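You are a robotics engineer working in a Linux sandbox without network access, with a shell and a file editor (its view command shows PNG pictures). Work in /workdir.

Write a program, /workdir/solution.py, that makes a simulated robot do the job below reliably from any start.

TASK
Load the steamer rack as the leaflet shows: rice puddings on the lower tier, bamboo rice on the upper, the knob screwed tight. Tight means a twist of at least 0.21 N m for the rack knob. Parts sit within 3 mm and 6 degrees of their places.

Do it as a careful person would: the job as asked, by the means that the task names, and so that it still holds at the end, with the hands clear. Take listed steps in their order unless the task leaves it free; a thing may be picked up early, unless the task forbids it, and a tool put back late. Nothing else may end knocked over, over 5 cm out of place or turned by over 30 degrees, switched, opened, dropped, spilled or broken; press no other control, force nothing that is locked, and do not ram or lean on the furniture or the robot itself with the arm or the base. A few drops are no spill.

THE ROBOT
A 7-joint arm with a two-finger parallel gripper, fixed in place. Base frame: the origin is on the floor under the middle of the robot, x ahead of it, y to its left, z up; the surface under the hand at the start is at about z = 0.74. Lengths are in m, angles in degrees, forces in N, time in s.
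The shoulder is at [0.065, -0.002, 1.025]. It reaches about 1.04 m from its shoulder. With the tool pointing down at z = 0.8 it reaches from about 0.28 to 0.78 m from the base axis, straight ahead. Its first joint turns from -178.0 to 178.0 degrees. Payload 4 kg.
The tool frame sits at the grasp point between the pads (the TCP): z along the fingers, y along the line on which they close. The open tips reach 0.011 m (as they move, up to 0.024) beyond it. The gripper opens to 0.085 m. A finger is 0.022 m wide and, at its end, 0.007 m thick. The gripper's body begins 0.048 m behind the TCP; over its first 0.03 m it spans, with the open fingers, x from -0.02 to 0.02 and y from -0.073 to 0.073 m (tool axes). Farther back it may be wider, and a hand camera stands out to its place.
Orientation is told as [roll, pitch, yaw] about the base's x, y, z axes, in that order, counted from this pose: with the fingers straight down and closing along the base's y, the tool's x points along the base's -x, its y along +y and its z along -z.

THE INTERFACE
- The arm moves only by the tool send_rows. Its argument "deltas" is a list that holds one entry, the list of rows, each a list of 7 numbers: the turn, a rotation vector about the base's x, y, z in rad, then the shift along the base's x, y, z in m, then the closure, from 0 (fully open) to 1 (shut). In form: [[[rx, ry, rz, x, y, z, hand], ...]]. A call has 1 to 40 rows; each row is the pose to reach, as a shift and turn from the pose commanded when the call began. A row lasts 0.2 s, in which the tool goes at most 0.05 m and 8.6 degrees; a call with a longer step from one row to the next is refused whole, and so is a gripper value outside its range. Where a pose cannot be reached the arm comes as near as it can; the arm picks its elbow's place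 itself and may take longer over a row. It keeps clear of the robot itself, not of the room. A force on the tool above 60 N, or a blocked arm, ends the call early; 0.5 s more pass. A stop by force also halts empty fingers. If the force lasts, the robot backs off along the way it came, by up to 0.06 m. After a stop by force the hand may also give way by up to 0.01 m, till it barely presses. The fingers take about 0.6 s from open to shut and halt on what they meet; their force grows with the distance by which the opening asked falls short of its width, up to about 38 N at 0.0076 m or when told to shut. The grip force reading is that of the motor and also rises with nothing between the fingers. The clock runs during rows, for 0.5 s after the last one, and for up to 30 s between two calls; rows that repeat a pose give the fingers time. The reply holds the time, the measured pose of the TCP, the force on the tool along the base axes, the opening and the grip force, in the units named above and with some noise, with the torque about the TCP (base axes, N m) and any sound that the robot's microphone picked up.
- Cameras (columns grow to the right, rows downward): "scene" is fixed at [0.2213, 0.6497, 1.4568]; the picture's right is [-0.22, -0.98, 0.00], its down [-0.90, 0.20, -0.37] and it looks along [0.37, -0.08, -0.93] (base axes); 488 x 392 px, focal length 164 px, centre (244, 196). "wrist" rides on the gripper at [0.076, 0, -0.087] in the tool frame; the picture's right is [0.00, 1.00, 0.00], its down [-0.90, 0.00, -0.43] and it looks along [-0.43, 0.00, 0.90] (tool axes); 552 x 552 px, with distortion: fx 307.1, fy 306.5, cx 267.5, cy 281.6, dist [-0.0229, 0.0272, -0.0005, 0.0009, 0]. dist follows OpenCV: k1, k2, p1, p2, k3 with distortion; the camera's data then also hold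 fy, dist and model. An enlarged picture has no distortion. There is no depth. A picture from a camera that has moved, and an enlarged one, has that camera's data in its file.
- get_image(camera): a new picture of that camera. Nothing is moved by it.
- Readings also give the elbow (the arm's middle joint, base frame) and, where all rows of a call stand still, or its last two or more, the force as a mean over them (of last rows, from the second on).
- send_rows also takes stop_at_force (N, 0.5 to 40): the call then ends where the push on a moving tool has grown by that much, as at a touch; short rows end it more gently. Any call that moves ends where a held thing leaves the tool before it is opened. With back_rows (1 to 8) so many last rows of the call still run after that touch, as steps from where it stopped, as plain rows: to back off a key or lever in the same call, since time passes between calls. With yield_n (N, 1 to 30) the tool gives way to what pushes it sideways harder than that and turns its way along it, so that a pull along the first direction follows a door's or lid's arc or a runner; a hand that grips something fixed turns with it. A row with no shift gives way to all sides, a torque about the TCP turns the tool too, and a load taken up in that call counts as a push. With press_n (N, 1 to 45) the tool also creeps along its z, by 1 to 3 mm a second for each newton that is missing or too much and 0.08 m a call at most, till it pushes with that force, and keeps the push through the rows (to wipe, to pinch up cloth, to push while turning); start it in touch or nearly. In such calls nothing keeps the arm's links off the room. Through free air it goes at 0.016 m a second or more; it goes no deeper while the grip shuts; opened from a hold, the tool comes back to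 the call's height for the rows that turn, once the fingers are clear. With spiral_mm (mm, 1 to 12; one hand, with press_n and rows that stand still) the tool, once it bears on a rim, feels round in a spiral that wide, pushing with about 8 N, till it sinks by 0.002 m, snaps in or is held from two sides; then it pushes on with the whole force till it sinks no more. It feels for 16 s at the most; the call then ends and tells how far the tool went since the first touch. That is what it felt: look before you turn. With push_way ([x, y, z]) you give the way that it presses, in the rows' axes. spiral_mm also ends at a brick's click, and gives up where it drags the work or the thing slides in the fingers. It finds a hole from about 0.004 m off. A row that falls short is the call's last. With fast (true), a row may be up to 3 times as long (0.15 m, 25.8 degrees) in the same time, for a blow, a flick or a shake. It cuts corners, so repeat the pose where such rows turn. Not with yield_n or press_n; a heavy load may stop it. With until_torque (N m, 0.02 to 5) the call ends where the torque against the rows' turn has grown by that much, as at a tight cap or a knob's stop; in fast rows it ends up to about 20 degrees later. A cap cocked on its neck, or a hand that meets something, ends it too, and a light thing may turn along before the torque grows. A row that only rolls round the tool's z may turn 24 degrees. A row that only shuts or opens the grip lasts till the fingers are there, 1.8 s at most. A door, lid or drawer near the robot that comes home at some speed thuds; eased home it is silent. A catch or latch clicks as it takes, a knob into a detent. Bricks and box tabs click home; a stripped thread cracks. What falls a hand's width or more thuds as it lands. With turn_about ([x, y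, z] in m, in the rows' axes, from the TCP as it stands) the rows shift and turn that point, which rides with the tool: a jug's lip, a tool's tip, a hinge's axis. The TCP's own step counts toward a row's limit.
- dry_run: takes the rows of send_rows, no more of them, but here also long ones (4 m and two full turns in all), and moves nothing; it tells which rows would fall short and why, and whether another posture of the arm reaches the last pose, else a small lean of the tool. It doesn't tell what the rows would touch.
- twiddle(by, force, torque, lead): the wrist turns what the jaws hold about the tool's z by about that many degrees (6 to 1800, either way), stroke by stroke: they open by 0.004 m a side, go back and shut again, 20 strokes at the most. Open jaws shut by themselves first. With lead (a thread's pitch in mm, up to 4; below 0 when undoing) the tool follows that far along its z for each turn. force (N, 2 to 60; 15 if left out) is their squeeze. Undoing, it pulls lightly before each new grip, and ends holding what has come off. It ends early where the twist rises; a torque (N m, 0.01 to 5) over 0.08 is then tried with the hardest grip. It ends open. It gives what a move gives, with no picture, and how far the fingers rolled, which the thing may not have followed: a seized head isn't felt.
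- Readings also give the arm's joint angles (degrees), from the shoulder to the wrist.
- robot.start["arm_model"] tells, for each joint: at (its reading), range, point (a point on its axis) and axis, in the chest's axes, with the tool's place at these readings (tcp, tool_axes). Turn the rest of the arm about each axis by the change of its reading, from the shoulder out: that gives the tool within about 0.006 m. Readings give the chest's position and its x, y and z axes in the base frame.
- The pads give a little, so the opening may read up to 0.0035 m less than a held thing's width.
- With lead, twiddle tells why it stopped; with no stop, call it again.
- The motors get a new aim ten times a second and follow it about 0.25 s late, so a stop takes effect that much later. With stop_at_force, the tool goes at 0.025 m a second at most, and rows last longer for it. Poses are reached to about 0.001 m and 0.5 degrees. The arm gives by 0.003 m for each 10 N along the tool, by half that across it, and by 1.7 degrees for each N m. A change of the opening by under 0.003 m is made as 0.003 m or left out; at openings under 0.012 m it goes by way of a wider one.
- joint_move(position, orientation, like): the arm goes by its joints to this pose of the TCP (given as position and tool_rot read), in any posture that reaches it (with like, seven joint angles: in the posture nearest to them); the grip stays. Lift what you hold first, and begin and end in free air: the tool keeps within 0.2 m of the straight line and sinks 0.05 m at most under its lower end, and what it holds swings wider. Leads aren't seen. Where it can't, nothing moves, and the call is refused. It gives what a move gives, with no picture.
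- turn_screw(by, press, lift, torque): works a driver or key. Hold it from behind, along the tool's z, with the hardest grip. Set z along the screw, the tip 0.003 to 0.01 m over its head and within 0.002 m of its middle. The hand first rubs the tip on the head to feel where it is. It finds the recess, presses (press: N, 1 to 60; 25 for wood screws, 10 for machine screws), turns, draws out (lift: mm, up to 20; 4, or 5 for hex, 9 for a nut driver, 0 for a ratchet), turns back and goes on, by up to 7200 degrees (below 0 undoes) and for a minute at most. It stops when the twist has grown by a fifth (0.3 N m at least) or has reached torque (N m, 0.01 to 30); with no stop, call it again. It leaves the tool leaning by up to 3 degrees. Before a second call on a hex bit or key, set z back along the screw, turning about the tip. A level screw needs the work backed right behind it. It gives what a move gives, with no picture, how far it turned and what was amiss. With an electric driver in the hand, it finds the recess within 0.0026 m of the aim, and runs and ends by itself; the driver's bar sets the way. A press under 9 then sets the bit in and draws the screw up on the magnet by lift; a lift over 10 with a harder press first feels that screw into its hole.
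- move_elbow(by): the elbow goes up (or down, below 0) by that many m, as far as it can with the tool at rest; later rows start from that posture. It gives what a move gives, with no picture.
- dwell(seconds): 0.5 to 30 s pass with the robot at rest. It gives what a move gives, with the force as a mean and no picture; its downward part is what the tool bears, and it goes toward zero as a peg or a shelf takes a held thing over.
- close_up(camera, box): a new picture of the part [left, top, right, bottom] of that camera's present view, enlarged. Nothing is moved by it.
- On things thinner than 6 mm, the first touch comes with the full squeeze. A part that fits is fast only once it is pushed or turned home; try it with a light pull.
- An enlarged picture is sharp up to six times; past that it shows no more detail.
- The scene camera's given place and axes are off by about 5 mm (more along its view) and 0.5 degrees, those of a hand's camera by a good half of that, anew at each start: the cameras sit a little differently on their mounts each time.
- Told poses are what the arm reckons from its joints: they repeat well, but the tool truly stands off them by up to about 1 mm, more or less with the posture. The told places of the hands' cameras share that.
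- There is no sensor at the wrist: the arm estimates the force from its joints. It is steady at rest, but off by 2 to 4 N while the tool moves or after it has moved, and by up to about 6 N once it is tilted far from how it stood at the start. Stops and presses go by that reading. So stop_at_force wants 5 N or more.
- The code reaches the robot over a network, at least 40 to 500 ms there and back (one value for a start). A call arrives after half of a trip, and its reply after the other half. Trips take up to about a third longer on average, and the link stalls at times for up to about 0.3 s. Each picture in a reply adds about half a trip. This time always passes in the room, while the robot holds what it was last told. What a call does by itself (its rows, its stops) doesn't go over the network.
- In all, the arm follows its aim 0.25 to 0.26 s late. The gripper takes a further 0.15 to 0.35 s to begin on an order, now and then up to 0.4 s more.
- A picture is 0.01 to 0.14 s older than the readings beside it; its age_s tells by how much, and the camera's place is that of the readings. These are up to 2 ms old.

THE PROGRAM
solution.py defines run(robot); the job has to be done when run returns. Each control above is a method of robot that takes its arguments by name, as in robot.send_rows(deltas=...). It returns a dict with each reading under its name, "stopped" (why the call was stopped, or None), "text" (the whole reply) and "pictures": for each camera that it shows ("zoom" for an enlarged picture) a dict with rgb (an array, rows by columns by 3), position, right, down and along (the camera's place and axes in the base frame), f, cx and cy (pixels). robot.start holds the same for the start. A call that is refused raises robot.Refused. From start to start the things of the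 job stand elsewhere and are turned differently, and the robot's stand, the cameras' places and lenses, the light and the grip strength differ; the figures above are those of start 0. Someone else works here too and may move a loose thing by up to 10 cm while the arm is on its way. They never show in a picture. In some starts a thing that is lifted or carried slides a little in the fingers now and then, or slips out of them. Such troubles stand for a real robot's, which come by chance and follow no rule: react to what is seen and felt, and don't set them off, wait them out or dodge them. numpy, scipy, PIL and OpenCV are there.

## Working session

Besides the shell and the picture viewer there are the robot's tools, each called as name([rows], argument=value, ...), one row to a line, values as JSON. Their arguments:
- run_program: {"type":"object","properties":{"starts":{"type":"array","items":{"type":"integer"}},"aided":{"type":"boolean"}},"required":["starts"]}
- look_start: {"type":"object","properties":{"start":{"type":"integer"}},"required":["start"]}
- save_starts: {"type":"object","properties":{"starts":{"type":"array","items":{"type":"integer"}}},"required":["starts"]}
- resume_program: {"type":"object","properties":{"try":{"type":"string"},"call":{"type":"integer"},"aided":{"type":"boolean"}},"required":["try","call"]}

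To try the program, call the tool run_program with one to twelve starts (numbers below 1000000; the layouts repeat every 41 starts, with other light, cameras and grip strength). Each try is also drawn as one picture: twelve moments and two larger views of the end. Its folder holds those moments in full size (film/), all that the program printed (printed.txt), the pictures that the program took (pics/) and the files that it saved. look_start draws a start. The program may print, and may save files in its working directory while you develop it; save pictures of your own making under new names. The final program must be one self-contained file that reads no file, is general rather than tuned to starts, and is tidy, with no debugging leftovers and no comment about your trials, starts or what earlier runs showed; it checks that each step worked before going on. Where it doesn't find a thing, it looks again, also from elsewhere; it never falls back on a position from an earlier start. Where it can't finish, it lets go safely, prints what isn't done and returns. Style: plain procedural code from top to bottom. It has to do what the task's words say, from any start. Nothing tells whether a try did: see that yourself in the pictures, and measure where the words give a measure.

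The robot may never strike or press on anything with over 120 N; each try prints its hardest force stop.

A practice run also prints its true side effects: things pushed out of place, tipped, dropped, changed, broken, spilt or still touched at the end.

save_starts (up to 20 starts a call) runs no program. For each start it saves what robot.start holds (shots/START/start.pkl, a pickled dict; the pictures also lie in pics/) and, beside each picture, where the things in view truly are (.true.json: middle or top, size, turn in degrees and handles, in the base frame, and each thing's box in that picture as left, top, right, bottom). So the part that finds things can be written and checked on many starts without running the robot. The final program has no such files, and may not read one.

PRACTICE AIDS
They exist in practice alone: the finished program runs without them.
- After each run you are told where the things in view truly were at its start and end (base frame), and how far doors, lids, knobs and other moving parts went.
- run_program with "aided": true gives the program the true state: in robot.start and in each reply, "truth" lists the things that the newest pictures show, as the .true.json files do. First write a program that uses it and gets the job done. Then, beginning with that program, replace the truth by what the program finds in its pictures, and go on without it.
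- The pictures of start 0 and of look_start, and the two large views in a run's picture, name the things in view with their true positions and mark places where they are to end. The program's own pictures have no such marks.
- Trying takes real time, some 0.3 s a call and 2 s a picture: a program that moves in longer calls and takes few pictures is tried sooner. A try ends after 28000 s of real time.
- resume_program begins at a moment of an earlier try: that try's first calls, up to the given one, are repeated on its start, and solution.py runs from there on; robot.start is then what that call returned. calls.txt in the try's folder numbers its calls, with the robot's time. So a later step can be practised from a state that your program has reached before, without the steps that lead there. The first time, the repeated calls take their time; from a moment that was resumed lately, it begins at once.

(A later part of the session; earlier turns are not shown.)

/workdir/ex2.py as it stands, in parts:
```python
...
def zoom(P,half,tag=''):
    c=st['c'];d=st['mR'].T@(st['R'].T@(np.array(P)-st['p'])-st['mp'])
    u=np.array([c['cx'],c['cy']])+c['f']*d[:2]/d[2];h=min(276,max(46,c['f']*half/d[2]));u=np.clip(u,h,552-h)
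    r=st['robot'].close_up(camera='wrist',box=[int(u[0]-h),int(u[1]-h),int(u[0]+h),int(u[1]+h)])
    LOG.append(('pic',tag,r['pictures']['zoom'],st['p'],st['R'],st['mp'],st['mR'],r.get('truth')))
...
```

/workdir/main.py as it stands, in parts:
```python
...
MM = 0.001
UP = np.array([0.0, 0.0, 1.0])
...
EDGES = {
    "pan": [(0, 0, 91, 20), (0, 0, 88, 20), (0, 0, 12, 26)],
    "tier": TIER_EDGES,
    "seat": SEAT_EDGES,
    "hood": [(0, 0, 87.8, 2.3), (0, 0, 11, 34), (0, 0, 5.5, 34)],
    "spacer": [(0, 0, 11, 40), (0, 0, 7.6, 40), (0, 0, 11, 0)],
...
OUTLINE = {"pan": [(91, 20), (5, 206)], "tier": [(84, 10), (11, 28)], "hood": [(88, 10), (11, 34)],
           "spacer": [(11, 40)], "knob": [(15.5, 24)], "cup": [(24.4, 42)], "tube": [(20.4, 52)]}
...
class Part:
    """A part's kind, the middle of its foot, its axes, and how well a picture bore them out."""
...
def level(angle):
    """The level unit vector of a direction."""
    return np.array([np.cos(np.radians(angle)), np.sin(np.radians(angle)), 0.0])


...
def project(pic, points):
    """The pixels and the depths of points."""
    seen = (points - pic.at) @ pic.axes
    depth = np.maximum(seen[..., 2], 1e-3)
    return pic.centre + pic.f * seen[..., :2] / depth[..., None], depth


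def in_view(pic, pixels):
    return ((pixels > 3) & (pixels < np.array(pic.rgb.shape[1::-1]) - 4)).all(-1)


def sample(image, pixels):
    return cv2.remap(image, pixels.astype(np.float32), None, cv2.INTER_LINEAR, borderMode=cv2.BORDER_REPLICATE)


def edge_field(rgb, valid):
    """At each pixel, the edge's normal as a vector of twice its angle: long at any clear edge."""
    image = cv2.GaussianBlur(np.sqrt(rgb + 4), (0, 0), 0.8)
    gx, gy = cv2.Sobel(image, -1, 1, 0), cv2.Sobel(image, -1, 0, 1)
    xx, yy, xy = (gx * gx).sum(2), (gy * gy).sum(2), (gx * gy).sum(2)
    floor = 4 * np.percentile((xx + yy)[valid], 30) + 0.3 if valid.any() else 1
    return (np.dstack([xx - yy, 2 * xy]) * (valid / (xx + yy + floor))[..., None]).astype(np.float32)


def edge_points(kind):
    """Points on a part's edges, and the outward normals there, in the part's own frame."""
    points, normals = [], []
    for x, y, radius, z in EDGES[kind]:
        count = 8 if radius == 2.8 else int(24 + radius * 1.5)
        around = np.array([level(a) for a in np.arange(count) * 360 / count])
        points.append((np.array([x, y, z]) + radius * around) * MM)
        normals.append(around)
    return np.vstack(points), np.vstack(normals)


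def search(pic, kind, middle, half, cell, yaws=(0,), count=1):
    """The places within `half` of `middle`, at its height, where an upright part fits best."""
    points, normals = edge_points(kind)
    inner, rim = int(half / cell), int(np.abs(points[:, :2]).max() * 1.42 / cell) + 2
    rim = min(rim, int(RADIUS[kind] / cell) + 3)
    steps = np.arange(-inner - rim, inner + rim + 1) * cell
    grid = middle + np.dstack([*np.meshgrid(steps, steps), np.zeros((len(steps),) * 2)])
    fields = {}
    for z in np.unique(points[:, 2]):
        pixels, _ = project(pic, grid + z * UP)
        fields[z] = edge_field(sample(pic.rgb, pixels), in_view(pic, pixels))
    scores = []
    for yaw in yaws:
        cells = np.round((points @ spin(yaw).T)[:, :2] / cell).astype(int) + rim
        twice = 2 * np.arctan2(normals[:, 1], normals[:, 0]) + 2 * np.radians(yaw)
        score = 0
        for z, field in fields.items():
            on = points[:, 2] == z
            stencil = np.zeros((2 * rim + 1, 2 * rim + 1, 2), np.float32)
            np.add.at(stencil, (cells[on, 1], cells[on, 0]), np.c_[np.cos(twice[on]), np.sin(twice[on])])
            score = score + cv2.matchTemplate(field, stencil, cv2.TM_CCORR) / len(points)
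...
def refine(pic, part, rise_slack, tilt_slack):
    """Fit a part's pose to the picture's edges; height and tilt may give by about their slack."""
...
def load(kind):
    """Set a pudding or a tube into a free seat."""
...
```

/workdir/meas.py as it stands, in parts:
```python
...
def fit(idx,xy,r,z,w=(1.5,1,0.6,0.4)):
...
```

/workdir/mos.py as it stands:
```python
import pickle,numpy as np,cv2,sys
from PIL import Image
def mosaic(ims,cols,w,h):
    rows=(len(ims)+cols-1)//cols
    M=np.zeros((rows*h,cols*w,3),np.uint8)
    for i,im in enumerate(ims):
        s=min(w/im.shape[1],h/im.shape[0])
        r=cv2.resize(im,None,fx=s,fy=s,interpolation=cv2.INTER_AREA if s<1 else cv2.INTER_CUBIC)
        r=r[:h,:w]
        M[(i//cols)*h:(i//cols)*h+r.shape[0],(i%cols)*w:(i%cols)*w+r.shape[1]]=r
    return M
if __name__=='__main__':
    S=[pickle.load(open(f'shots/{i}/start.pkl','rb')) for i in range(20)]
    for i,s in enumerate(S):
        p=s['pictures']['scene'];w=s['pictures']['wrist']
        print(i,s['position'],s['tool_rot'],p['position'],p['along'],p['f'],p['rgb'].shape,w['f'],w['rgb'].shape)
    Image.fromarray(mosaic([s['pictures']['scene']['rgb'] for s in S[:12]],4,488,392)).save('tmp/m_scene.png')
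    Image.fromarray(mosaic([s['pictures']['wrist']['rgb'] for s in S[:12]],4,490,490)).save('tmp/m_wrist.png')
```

```bash
cd /workdir && cut -c1-230 runs/011_start5/log.txt | grep -v "TEXT" | awk '!/send_rows/ || NR>55' | head -90; grep TEXT runs/011_start5/log.txt | head -3 | cut -c1-300
cat > ov.py <<'EOF'
import sys,glob,cv2,numpy as np
from mos import mosaic
d=glob.glob(f'runs/{int(sys.argv[1]):03d}_*')[0]
ims=[cv2.imread(f'{d}/ov_{int(n):03d}.jpg') for n in sys.argv[2:]]
c=min(len(ims),3 if len(ims)<=6 else 4);w=500 if c<=3 else 380
cv2.imwrite('tmp/a.png',mosaic(ims,c,w,w))
EOF
python ov.py 11 1 2 6 7 8 9
```

```text
[  0    0.0] >> survey ['tier']
[ 19   37.8] << survey 
      tier(443 300) 0.77 TRUE d=(-0.4 -0.3) z0 tilt0 yaw-91.0 
      tier(822 424) 0.69 TRUE d=(3.9 0.6) z0 tilt0 yaw-76.0
[ 19   37.8] >> calibrate tier(442.6 299.7 740.0)
[ 23   50.3]   FIT#1 calibrate tier s=0.93 at (440.9 305.2 1.2) off (-1.8 5.5 1.2) up (-0.2 0.2) yaw 34.9 TRUE d=(-2.1 5.2) z0 tilt0 yaw-91.0
[ 26   56.2]   FIT#2 calibrate tier s=0.94 at (440.9 304.7 2.8) off (-1.7 5.0 2.8) up (-0.1 -0.1) yaw 34.8 TRUE d=(-2.1 4.7) z0 tilt0 yaw-91.0
[ 30   66.8]   FIT#3 calibrate tier s=0.94 at (444.7 300.7 3.1) off (2.0 1.0 3.1) up (0.0 0.2) yaw 34.8 TRUE d=(1.7 0.7) z0 tilt0 yaw-91.0
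[ 34   72.4]   FIT#4 calibrate tier s=0.96 at (444.0 300.1 3.9) off (1.3 0.4 3.9) up (-0.1 0.4) yaw 34.8 TRUE d=(1.0 0.1) z0 tilt0 yaw-91.0
[ 38   82.2]   FIT#5 calibrate tier s=0.94 at (439.1 299.4 2.9) off (-3.6 -0.3 2.9) up (0.3 -0.1) yaw 34.8 TRUE d=(-3.9 -0.6) z0 tilt0 yaw-91.0
[ 42   89.2]   FIT#6 calibrate tier s=0.92 at (439.6 298.1 1.2) off (-3.0 -1.6 1.2) up (0.1 0.0) yaw 34.8 TRUE d=(-3.4 -1.9) z0 tilt0 yaw-91.0
[ 42   89.2] << calibrate True shift (-1.9 1.3 2.9) turn (0.13 -0.19 0.04) table 0.7408
[ 42   89.2] >> survey ['tier', 'pan', 'hood', 'cup', 'tube', 'spacer', 'knob']
[ 59  130.5] << survey 
      tier(441 301) 0.79 TRUE d=(-1.9 1.2) z0 tilt0 yaw-91.0 
      tier(817 424) 0.78 TRUE d=(-0.6 0.6) z0 tilt0 yaw-76.0 
      pan(591 127) 0.83 TRUE d=(-3.9 -0.8) z0 tilt0 yaw-91.0 
      hood(442 513) 0.87 TRUE d=(-1.5 1.7) z0 tilt0 yaw-85.0 
      cup(567 -134) 0.97 TRUE d=(-0.4 0.2) z4 tilt0 yaw-89.0 
      cup(409 -54) 0.97 TRUE d=(-1.4 0.2) z4 tilt0 yaw-89.0 
      cup(489 -136) 0.96 TRUE d=(-0.4 -0.8) z4 tilt0 yaw-89.0 
      cup(644 -52) 0.95 TRUE d=(0.1 -0.7) z4 tilt0 yaw-89.0 
      cup(411 -217) 0.91 TRUE d=(-1.4 1.2) z4 tilt0 yaw-89.0 
      tube(488 -53) 0.99 TRUE d=(0.1 0.3) z4 tilt0 yaw-89.0 
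      tube(410 -136) 0.99 TRUE d=(-1.4 0.2) z4 tilt0 yaw-89.0 
      tube(565 -52) 0.99 TRUE d=(-0.9 0.3) z4 tilt0 yaw-89.0 
      tube(490 -217) 0.88 TRUE d=(-0.4 0.2) z4 tilt0 yaw-89.0 
      tube(568 -215) 0.88 TRUE d=(0.1 1.3) z4 tilt0 yaw-89.0 
      spacer(446 129) 0.94 TRUE d=(-1.4 1.2) z0 tilt0 yaw28.0 
      spacer(369 144) 0.86 TRUE d=(-2.4 0.2) z0 tilt0 yaw103.0 
      knob(661 288) 0.91 
[ 59  130.5] >> thread tier
[ 59  130.5] >> pick tier(441.1 301.2 740.8) 185.3 39
[ 60  134.3] send_rows n=2 d=(0.0 0.0 0.0) h=0.58  -> (634.2 61.9 332.7) err (0.0 0.0 0.9) F (0.1 0.4 0.4) T (-0.04 0.01 0.08) gap 36.0/0 j (3 23 -4 76 2 61 -1) 
[ 61  139.7] send_rows n=24 d=(-86.4 140.3 -26.0) h=0.58  -> (547.3 202.2 306.3) err (-0.5 -0.0 -0.4) F (0.1 -0.5 -0.1) T (0.13 0.00 0.22) gap 36.0/0 j (16 35 -23 61 21 91 59) 
[ 62  145.1] send_rows n=24 d=(-114.7 98.2 -25.5) h=0.58  -> (432.8 299.7 281.6) err (0.2 -0.7 0.8) F (0.6 0.8 0.2) T (0.11 0.00 0.07) gap 36.0/0 j (27 13 -36 113 58 48 87) 
[ 63  147.1] send_rows n=7 d=(-0.2 0.7 -179.2) h=0.58  -> (432.5 300.5 101.3) err (-0.1 0.1 -1.1) F (0.3 0.9 0.3) T (-0.07 -0.11 -0.11) gap 36.0/0 j (39 36 -26 127 101 46 36) 
[ 64  147.1]   FIT#7 pick tier s=0.85 at (441.9 302.0 0.7) off (0.8 0.8 -0.1) up (0.0 0.0) yaw 34.7 TRUE d=(-1.1 2.0) z0 tilt0 yaw-91.0
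[ 65  148.9] send_rows n=3 d=(0.9 0.7 -39.0) h=0.58  -> (433.3 301.9 62.7) err (-0.1 0.7 0.4) F (1.0 0.4 0.3) T (-0.04 -0.04 0.21) gap 36.0/0 j (40 43 -25 127 109 48 28) 
[ 66  149.9] send_rows n=2 d=(0.1 -0.7 -0.4) h=0.58  -> (433.5 301.0 62.8) err (0.1 -0.2 0.5) F (-1.1 0.3 0.4) T (0.10 -0.09 0.13) gap 36.0/0 j (39 43 -25 127 109 48 28) 
[ 67  150.9] send_rows n=2 d=(-0.1 0.2 -0.5) h=0.58  -> (433.2 301.8 61.6) err (-0.2 0.6 -0.7) F (0.5 0.9 0.3) T (0.06 -0.11 0.06) gap 36.0/0 j (39 43 -25 127 109 48 27) 
[ 68  153.3] send_rows n=9 d=(0.2 -0.6 -29.3) h=0.58 {'stop_at_force': 8} -> (433.3 300.4 32.9) err (-0.1 -0.8 0.6) F (0.4 -0.2 0.0) T (0.10 -0.10 0.16) gap 36.0/0 j (39 48 -25 128 114 50 22) 
[ 69  154.9] send_rows n=2 d=(0.0 0.0 0.0) h=1.00  -> (433.4 300.4 33.0) err (0.1 0.0 0.1) F (0.6 -0.6 0.5) T (0.22 -0.02 0.25) gap 21.6/33 j (39 48 -25 128 114 50 22) 
[ 70  155.9] send_rows n=2 d=(0.0 0.0 20.0) h=1.00  -> (433.3 300.4 53.1) err (-0.1 0.0 0.1) F (0.6 1.0 -2.5) T (-0.10 -0.05 0.08) gap 21.6/33 j (39 44 -25 128 111 49 26) 
[ 71  158.3] send_rows n=9 d=(0.0 0.0 227.7) h=1.00  -> (433.5 300.3 280.5) err (0.2 -0.1 -0.3) F (0.8 1.0 -2.3) T (-0.10 0.07 0.05) gap 21.6/33 j (29 13 -34 113 58 47 86) 
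[ 72  161.5] send_rows n=13 d=(91.9 -86.4 0.3) h=1.00  -> (525.7 214.2 280.4) err (0.3 0.3 -0.4) F (-0.2 -0.3 -3.9) T (0.06 -0.30 0.24) gap 21.6/33 j (35 33 -20 81 49 84 61) 
[ 73  161.5]   FIT#8 find_pan pan s=0.24 at (589.4 129.8 0.2) off (-1.7 2.6 -0.5) up (0.0 0.0) yaw -0.0 TRUE d=(-5.6 1.8) z0 tilt0 yaw-91.0
[ 74  162.7] send_rows n=2 d=(-0.3 -0.3 0.4) h=1.00  -> (525.0 214.0 281.1) err (-0.4 0.1 0.3) F (-0.5 0.6 -3.2) T (-0.11 -0.32 0.06) gap 21.6/33 j (35 33 -20 81 48 85 62) 
[ 75  162.7]   FIT#9 find_pan pan s=0.22 at (588.0 133.2 0.5) off (-3.2 6.0 -0.3) up (0.0 0.0) yaw -0.0 TRUE d=(-7.0 5.2) z0 tilt0 yaw-91.0
[ 76  163.9] send_rows n=2 d=(0.4 -0.1 -0.3) h=1.00  -> (526.2 213.8 280.9) err (0.8 -0.1 0.1) F (-1.0 2.1 -2.7) T (-0.04 -0.31 -0.01) gap 21.6/33 j (34 33 -20 81 48 84 62) 
[ 77  163.9]   FIT#10 find_pan pan s=0.23 at (588.0 133.1 0.2) off (-3.2 5.8 -0.5) up (0.0 -0.0) yaw 0.0 TRUE d=(-7.0 5.1) z0 tilt0 yaw-91.0
[ 77  163.9] !! TROUBLE the pan is not where it was
[ 77  163.9] Traceback (most recent call last):
  File "solution.py", line 894, in run
    _run(_Robot(robot))
    ~~~~^^^^^^^^^^^^^^^
  File "solution.py", line 805, in run
    thread("tier")
    ~~~~~~^^^^^^^^
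  File "solution.py", line 887, in call
    return fn(*a, **k)
  File "solution.py", line 870, in call
    r = fn(*a, **k)
  File "solution.py", line 684, in thread
    find_pan(heading, POST_LEAN)
    ~~~~~~~~^^^^^^^^^^^^^^^^^^^^
  File "solution.py", line 665, in find_pan
    raise Trouble("the pan is not where it was")
<run_path>.Trouble: the pan is not where it was

[  1    1.0]    TEXT mean force: [0.08, 0.01, -0.12] | joints allow a turn about the tool's z of: [330.0, -80.0]
[  2    5.8]    TEXT joints allow a turn about the tool's z of: [20.0, -170.0]
[  4   10.5]    TEXT joints allow a turn about the tool's z of: [170.0, -220.0]
```

View /workdir/tmp/a.png

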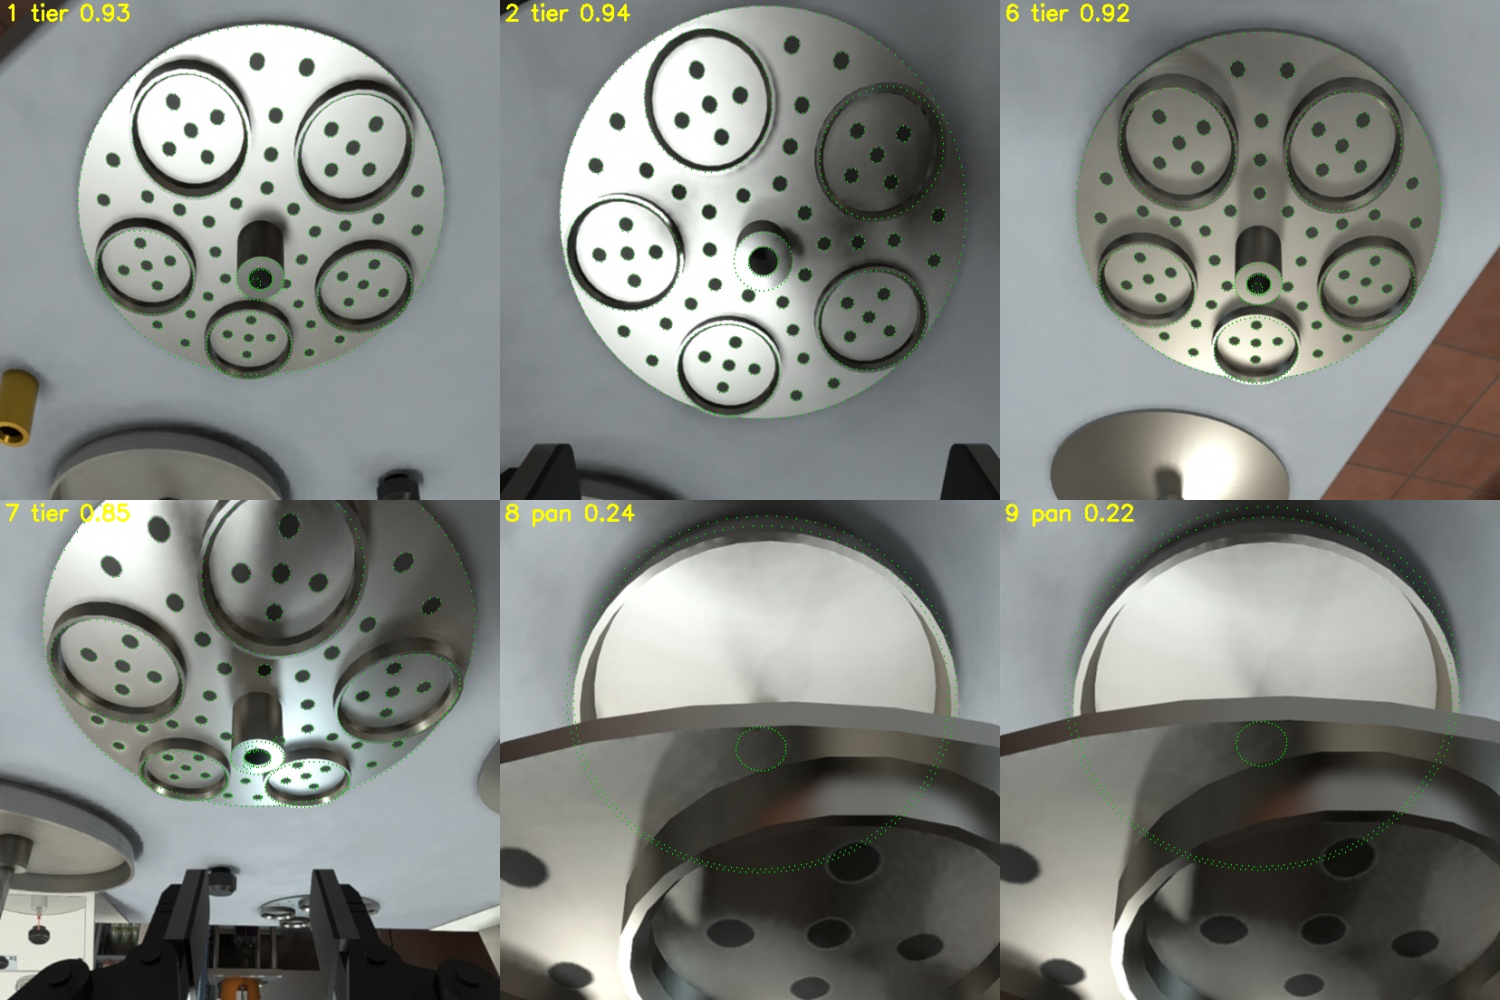

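```bash
cd /workdir && python - <<'EOF'
import glob,cv2,numpy as np
from mos import mosaic
F=sorted(glob.glob('runs/010_start6/pics/*zoom.png'))
cv2.imwrite('tmp/a.png',mosaic([cv2.imread(f) for f in F[17:29]],4,400,400))
EOF
```

```text
(no output)
```

View /workdir/tmp/a.png

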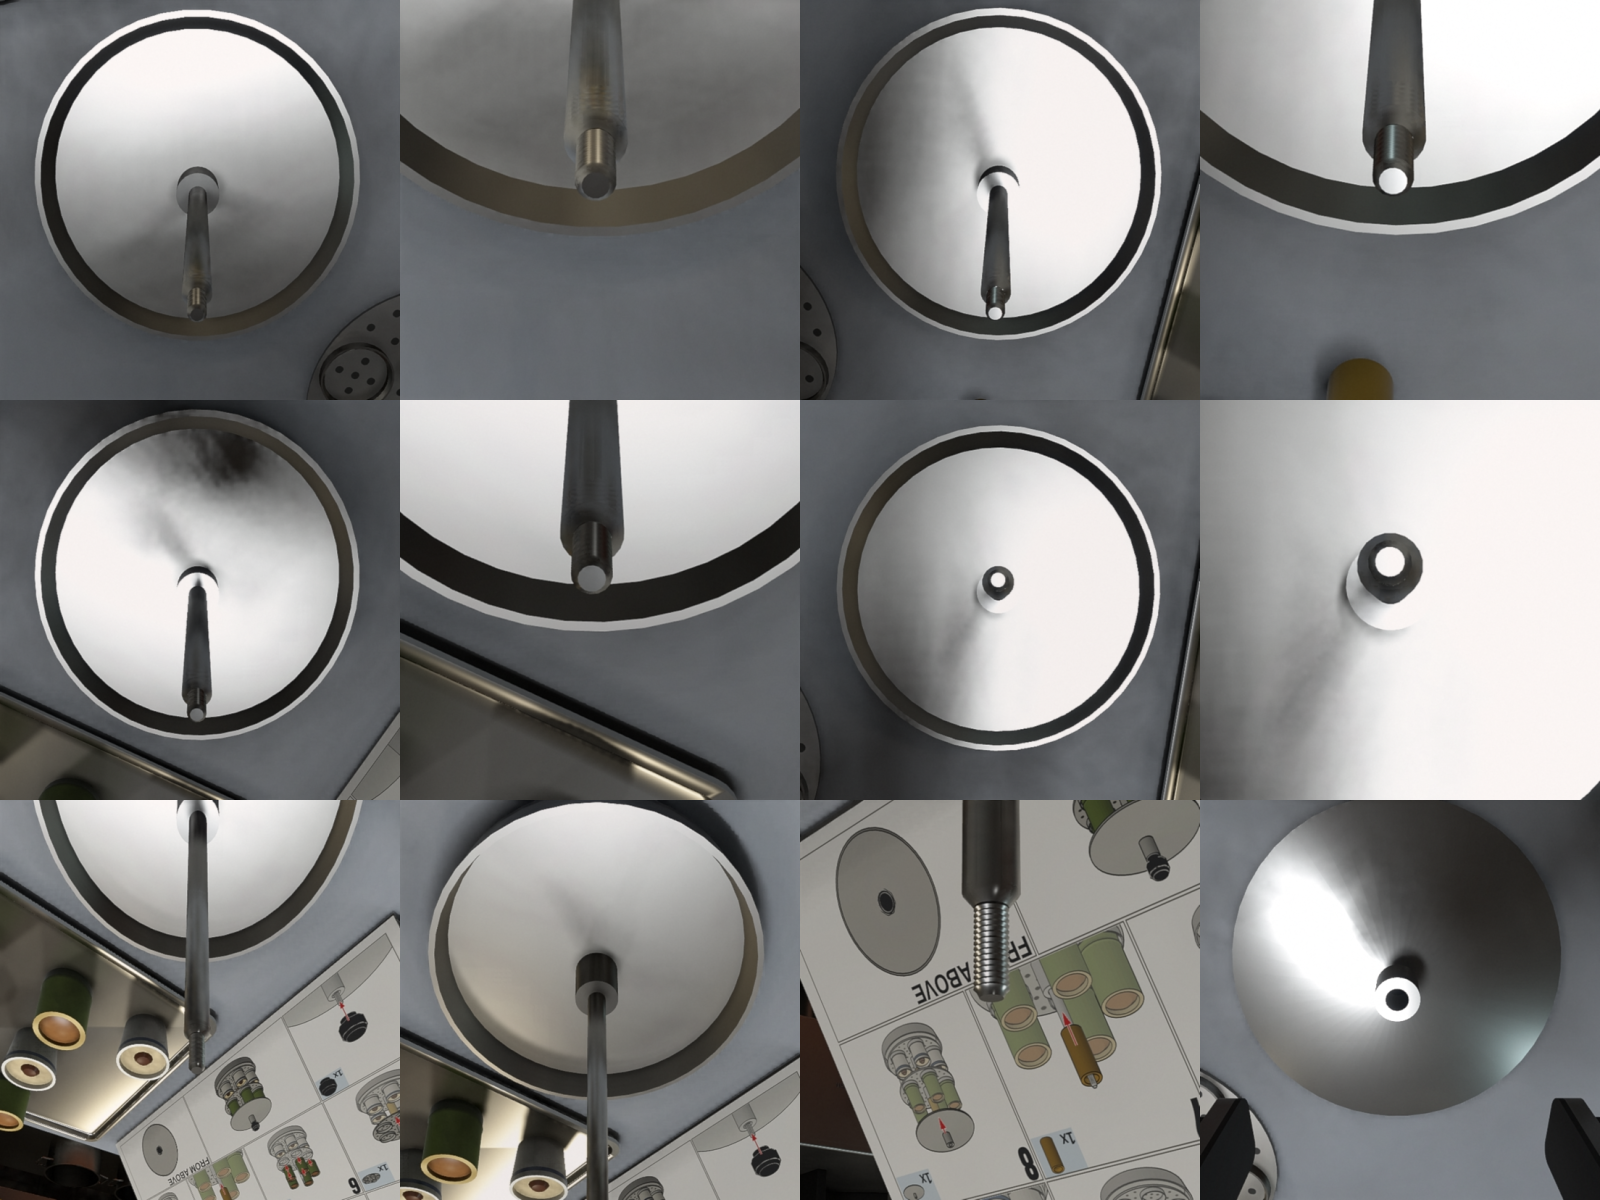

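```bash
cd /workdir && cat > fitlib.py <<'EOF'
import glob,pickle,cv2,numpy as np
from main import *
import main
from mos import mosaic
def getfit(run,n):
    d=glob.glob(f'runs/{run:03d}_*')[0]
    r=pickle.load(open(f'{d}/fit_{n:03d}.pkl','rb'))
    r['pic']=SimpleNamespace(**r['pic']);r['pic'].rgb=r['pic'].rgb.astype(np.float32)
    return r
def draw(pic,at,circles,axes=np.eye(3),col=(0,255,0),im=None,k=2):
    if im is None: im=cv2.resize(pic.rgb.astype(np.uint8),None,fx=k,fy=k,interpolation=cv2.INTER_CUBIC)
    for x,y,r,z in circles:
        P=np.array([np.array([x,y,z])+r*level(a) for a in range(0,360,3 if r>20 else 15)])*MM
        u,_=project(pic,at+P@axes.T)
        for p in u: cv2.circle(im,tuple(int(v) for v in np.round((p+.5)*k-.5)),1,col,-1)
    return im
def out(im): cv2.imwrite('tmp/a.png',im[...,::-1])
EOF
python - <<'EOF'
from fitlib import *
r=getfit(11,8);print(r['pic'].at,r['pic'].f)
im=draw(r['pic'],np.array([.594,.1295,.7408]),[(0,0,91,20),(0,0,88,20)],k=3)
im=draw(r['pic'],np.array([.594,.1295,.7408]),[(0,0,88,2.5),(0,0,91,0)],col=(255,0,0),im=im,k=3)
out(im[:800])
EOF
cat cal.py | head -40; cat meas.py | head -30
```

```text
[0.45661736 0.30187888 1.03866094] 718.1
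from dev import *
import glob,pickle
from scipy.spatial.transform import Rotation as Rot
from scipy.optimize import least_squares
def pattern(q=(22.3,26.3,40.5,55.7,45.5,57.7,69.9,12.0,73.9,7.35)):
    b=[(q[0],0),(q[1],36),(q[2],36),(q[3],36),(q[4],0),(q[5],0),(q[6],0),(q[5],q[7]),(q[5],-q[7]),(q[8],36+q[9]),(q[8],36-q[9])]
    return np.array([[r*np.cos(np.radians(a+72*k)),r*np.sin(np.radians(a+72*k))] for k in range(5) for r,a in b])/1000
def place(H,x,y,z,a):
    c,s=np.cos(a),np.sin(a);return np.c_[x+c*H[:,0]-s*H[:,1],y+s*H[:,0]+c*H[:,1],np.full(len(H),z)]
def holes(c,xy,z):
    res=0.0003;n=int(0.1/res)
    g=np.log(cv2.cvtColor(rect(c,xy,z,0.1,res),cv2.COLOR_RGB2GRAY).astype(np.float32)+8)
    d=cv2.GaussianBlur(g,(0,0),0.003/res)-cv2.GaussianBlur(g,(0,0),0.0015/res)
    d=np.clip(d,-0.05,0.1)
    best=(-1,);H=pattern()
    for a in np.radians(np.arange(0,72,1.5)):
        P=np.round(place(H,0,0,0,a)[:,:2]/res).astype(int)+n
        S=sum(d[v-30:v+31,u-30:u+31] for u,v in P)
        j,i=np.unravel_index(S.argmax(),S.shape);best=max(best,(S.max(),a,i-30,j-30))
    P=place(H,xy[0]+best[2]*res,xy[1]+best[3]*res,z,best[1]);out=[]
    lin=np.exp(g);yy,xx=np.mgrid[-14:15,-14:15];rr=np.hypot(xx,yy)*res
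    for k,p in enumerate(P):
        q=(p[:2]-xy)/res+n
        for it in range(3):
            w=cv2.getRectSubPix(lin,(29,29),tuple(map(float,q)));bg=np.median(w[(rr>0.0032)&(rr<0.004)]);fg=np.median(w[rr<0.0015])
            m=np.clip(((bg-w)/max(bg-fg,1)-0.25)*2,0,1)*(rr<0.0036)
            if m.sum()>0:q=q+[(m*xx).sum()/m.sum(),(m*yy).sum()/m.sum()]
        ok=(m[(rr>0.0032)&(rr<0.0036)].mean()<0.03) and m[rr<0.002].mean()>0.95 and bg>1.15*fg
        if ok: out.append((k,*pr(c,[*(xy+(q-n)*res),z]),m.sum()*res*res))
    return np.array(out),best[1]
def corr(c,q):
    M=np.array([c['right'],c['down'],c['along']]).T;u,_,v=np.linalg.svd(M);M=u@v;N=M@Rot.from_rotvec(q[3:6]).as_matrix()
    return dict(c,position=c['position']+M@q[:3],right=N[:,0],down=N[:,1],along=N[:,2])
if __name__=='__main__':
    fs=sorted(glob.glob('runs/010_start6/pics/*zoom.png'));C=[load(f) for f in fs[:17]]
    xy=np.array([0.191,0.476]);O=[holes(c,xy,0.743) for c in C]
    print([len(o[0]) for o in O],np.round(np.degrees([o[1] for o in O]),1),np.sqrt(np.median(O[0][0][:,3])/np.pi))
    q0=np.array((22.3,26.3,40.5,55.7,45.5,57.7,69.9,12.0,73.9,7.35))
    def res(q,idx,H=None):
        P=place(pattern(q[10:]) if H is None else H,*q[6:10]);r=[]
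from cal import *
fs=sorted(glob.glob('runs/010_start6/pics/*zoom.png'));q6=pickle.load(open('tmp/cal6.pkl','rb'))
C=[corr(load(f),q6) for f in fs]
def draw(i,xy,circ,box=None):
    c=C[i];im=(255*(c['rgb']/255.)**0.7).astype(np.uint8);k=2
    im=cv2.resize(im,None,fx=k,fy=k,interpolation=cv2.INTER_CUBIC)
    a=np.radians(np.arange(0,360,6))
    for r,z in circ:
        for u in pr(c,np.c_[xy[0]+r/1000*np.cos(a),xy[1]+r/1000*np.sin(a),np.full(len(a),0.74+z/1000)]):
            cv2.circle(im,tuple(np.round(u*k-0.5).astype(int)),2,(255,0,0),-1)
    return im
def fit(idx,xy,r,z,w=(1.5,1,0.6,0.4)):
    x=np.array([*xy,0.74+z/1000,r/1000]);a=np.radians(np.arange(0,360,3))
    ring=lambda x,dr=0:np.c_[x[0]+(x[3]+dr)*np.cos(a),x[1]+(x[3]+dr)*np.sin(a),np.full(len(a),x[2])]
    for ww in w:
        obs=[]
        for i in idx:
            c=C[i];u=pr(c,ring(x));t=np.roll(u,-1,0)-np.roll(u,1,0);n=t[:,::-1]*[1,-1]/np.linalg.norm(t,axis=1)[:,None]
            k=c['f']/((x[:3]-c['position'])@c['along'])/1000;s=np.linspace(-ww,ww,41)*k
            U=(u[:,None]+n[:,None]*s[:,None]-0.5).astype(np.float32)
            I=cv2.remap(cv2.GaussianBlur(c['rgb'].astype(np.float32),(0,0),0.7),U[...,0],U[...,1],cv2.INTER_CUBIC)
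            g=np.linalg.norm(np.gradient(I,axis=1),axis=2);j=g.argmax(1);ok=(j>0)&(j<40)&(g.max(1)>0.3*np.median(g.max(1)))
            obs.append((c,u+n*s[j][:,None],n,ok,k))
        f=lambda x:np.concatenate([(((pr(c,ring(x))-e)*n).sum(1)/k)[ok] for c,e,n,ok,k in obs])
        S=least_squares(f,x,loss='cauchy',f_scale=0.2,x_scale=1e-3);x=S.x
    print(idx,np.round(x[:2],4),'z %.2f r %.2f'%((x[2]-0.74)*1000,x[3]*1000),'inl %.2f'%np.mean(np.abs(S.fun)<0.3),len(S.fun))
    return x
if __name__=='__main__':
    T=q6[6:8]
    print('hub');fit([0,1,2,3,12,13,16],T,11,28);fit([0,1,2,3,12,13,16],T,5.8,28)
```

View /workdir/tmp/a.png

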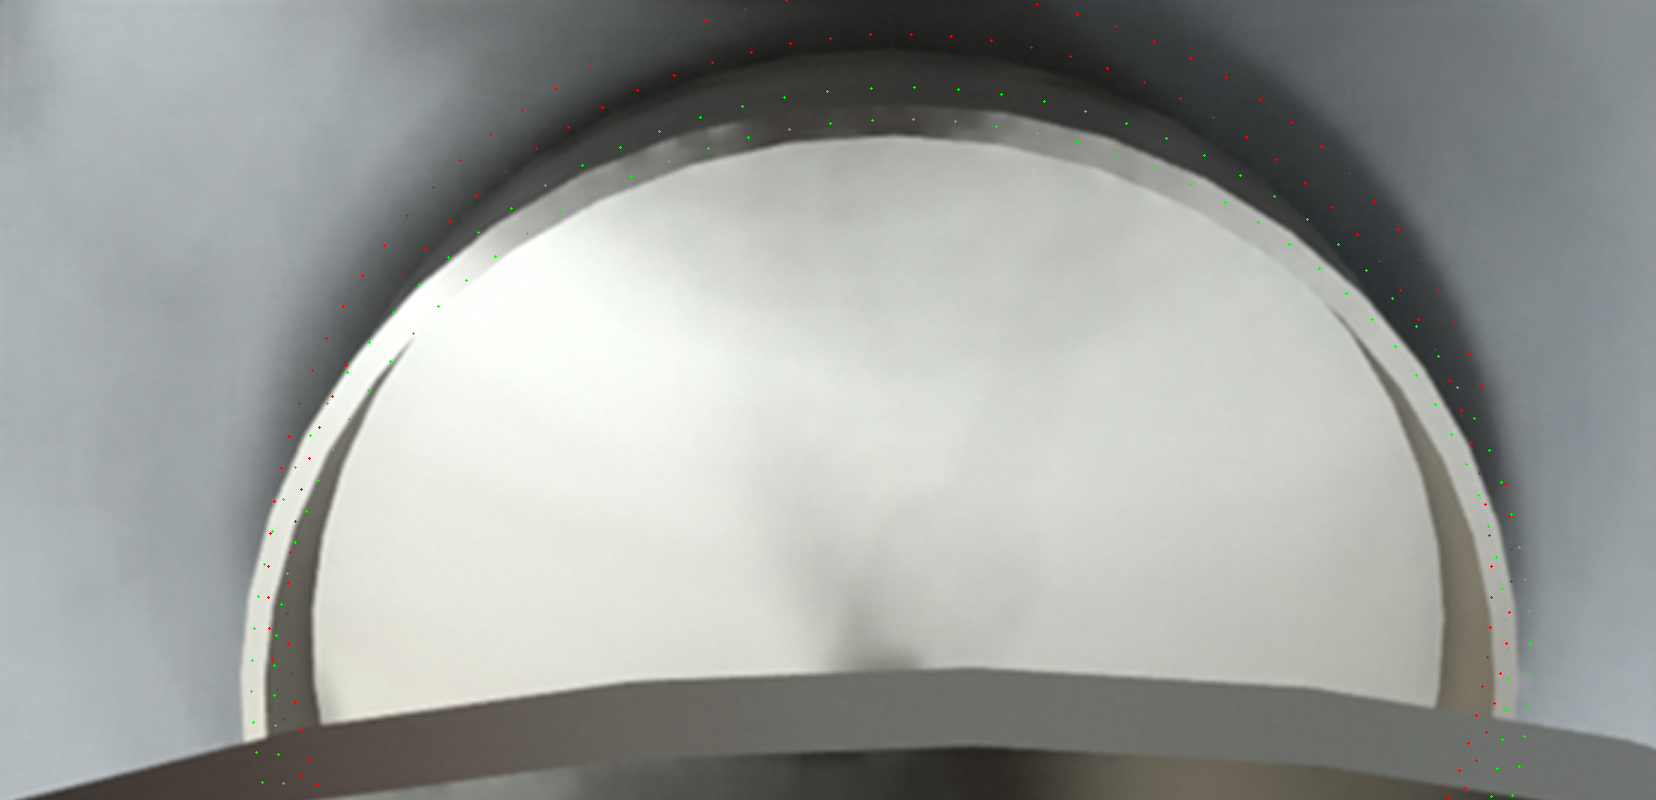

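```bash
cd /workdir && python - <<'EOF'
from fitlib import *
import meas
x=meas.fit([17,19,21,23],np.array([.403,.438]),85,2.5,w=(3,2,1,.6,.4))
meas.fit([17,19,21,23],x[:2],88,20);meas.fit([17,19,21,23],x[:2],91,20)
for n in (8,9,10):
    r=getfit(11,n);pic=r['pic']
    f=search(pic,'pan',r['guess'],0.02,0.001)[0];print(f.at,f.score)
    g=refine(pic,Part('pan',np.array([.5955,.1295,.7408]),np.eye(3)),0.0005,0.01);print('  ',g.at,g.score)
    f=search(pic,'pan',g.at,0.0011,0.001)[0];print('  ',f.at,f.score)
grid=g.at+np.dstack([*np.meshgrid(np.arange(-110,111)*MM,np.arange(-110,111)*MM),np.zeros((221,221))])+.02*UP
px,_=project(pic,grid);im=sample(pic.rgb,px);F=edge_field(im,in_view(pic,px))
out(cv2.resize(np.hstack([im,np.repeat(np.linalg.norm(F,axis=2)[...,None]*255,3,2)]).astype(np.uint8),None,fx=3,fy=3))
EOF
```

```text
[17, 19, 21, 23] [0.403  0.4354] z -3.06 r 84.55 inl 0.79 350
[17, 19, 21, 23] [0.4023 0.4353] z 17.80 r 88.49 inl 0.80 323
[17, 19, 21, 23] [0.4023 0.4352] z 17.36 r 91.86 inl 0.80 363
[0.5891444  0.12923314 0.74076925] 0.3327789604663849
   [0.59584749 0.12997875 0.74030113] 0.17190147293479913
   [0.59584749 0.12997875 0.74030113] 0.25862154364585876
[0.5871444  0.13323314 0.74076925] 0.28891003131866455
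   [0.59397475 0.12829464 0.74115497] 0.2936892393161621
   [0.59297475 0.12929464 0.74115497] 0.2590331733226776
[0.5871444  0.13323314 0.74076925] 0.2980666160583496
   [0.59371599 0.12834352 0.74129832] 0.2917198031264868
   [0.59371599 0.12834352 0.74129832] 0.24422964453697205
```

View /workdir/tmp/a.png

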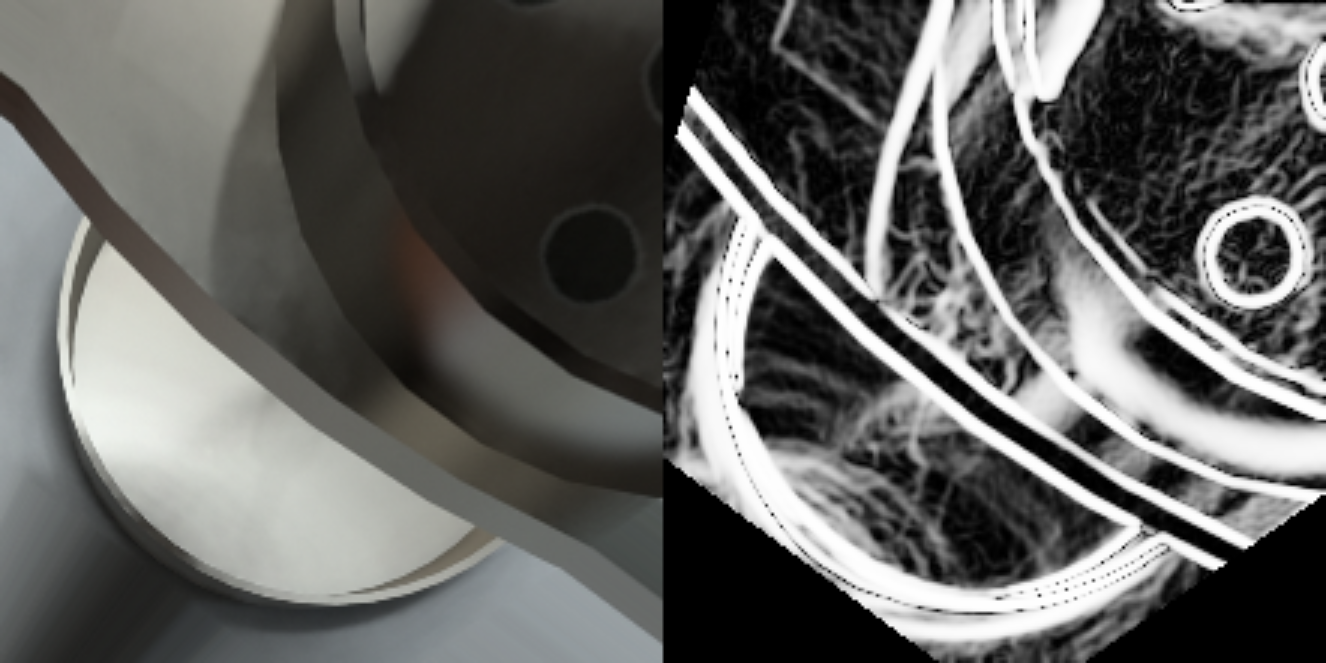

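```bash
cd /workdir && python - <<'EOF'
s=open('main.py').read()
a=s.index('def edge_field(');b=s.index('def search(')
s=s[:a]+'''def edge_field(rgb, valid):
    """At each pixel, the edge's normal as a vector of twice its angle: long only at a sharp edge."""
    def tensor(blur):
        image = cv2.GaussianBlur(np.sqrt(rgb + 4), (0, 0), blur)
        gx, gy = cv2.Sobel(image, -1, 1, 0), cv2.Sobel(image, -1, 0, 1)
        return (gx * gx + gy * gy).sum(2), np.dstack([(gx * gx - gy * gy).sum(2), 2 * (gx * gy).sum(2)])

    energy, field = tensor(0.8)
    sharp = np.clip(energy - 1.3 * tensor(2.5)[0], 0, None)
    floor = 4 * np.percentile(energy[valid], 30) + 0.3 if valid.any() else 1
    return (field * (valid * sharp / (sharp + floor) / (energy + 1e-6))[..., None]).astype(np.float32)


def hidden(pic, points, parts):
    """Which of the points lie behind one of these parts."""
    rays = points - pic.at
    behind = np.zeros(len(points), bool)
    for part in parts:
        to_axis = (part.at - pic.at)[:2]
        nearest = rays[:, :2] @ to_axis / (rays[:, :2] ** 2).sum(1)
        for radius, top in OUTLINE[part.kind]:
            enter, leave = ((part.at[2] + z - pic.at[2]) / rays[:, 2] for z in (top * MM, 0))
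            share = np.clip(nearest, enter, np.minimum(leave, 1))
            behind |= (enter < 1) & (np.linalg.norm(share[:, None] * rays[:, :2] - to_axis, axis=1) < radius * MM)
    return behind


def edge_points(pic, part):
    """Points on those edges of a part that can show, and their normals, in the part's own frame."""
    points, normals, slopes = [], [], []
    for x, y, radius, z, *shows in EDGES[part.kind]:
        count = 8 if radius == 2.8 else int(24 + radius * 1.5)
        around = np.array([level(a) for a in np.arange(count) * 360 / count])
        points += list((np.array([x, y, z]) + radius * around) * MM)
        normals += list(around)
        slopes += [shows or (-np.inf, np.inf)] * count
    points, normals, slopes = np.array(points), np.array(normals), np.array(slopes)
    if not pic.occluders:
        return points[np.isinf(slopes[:, 0]) | (slopes[:, 0] < 0)], normals[np.isinf(slopes[:, 0]) | (slopes[:, 0] < 0)]
    placed = part.at + points @ part.axes.T
    outward = ((pic.at - placed) * (normals @ part.axes.T)).sum(1) / (pic.at - placed)[:, 2]
    others = [other for other in pic.occluders if other.kind != part.kind or np.linalg.norm(other.at - part.at) > 0.03]
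    shown = (outward > slopes[:, 0]) & (outward < slopes[:, 1]) & ~hidden(pic, placed, others)
    return points[shown], normals[shown]


'''+s[b:]
open('main.py','w').write(s)
EOF
cat > t_field.py <<'EOF'
from fitlib import *
r=getfit(11,8);pic=r['pic']
grid=np.array([.594,.128,.7408])+np.dstack([*np.meshgrid(np.arange(-110,111)*MM,np.arange(-110,111)*MM),np.zeros((221,221))])+.02*UP
px,_=project(pic,grid);im=sample(pic.rgb,px);F=edge_field(im,in_view(pic,px))
out(cv2.resize(np.hstack([im,np.repeat(np.linalg.norm(F,axis=2)[...,None]*255,3,2)]).astype(np.uint8),None,fx=2,fy=2))
EOF
python t_field.py
```

```text
(no output)
```

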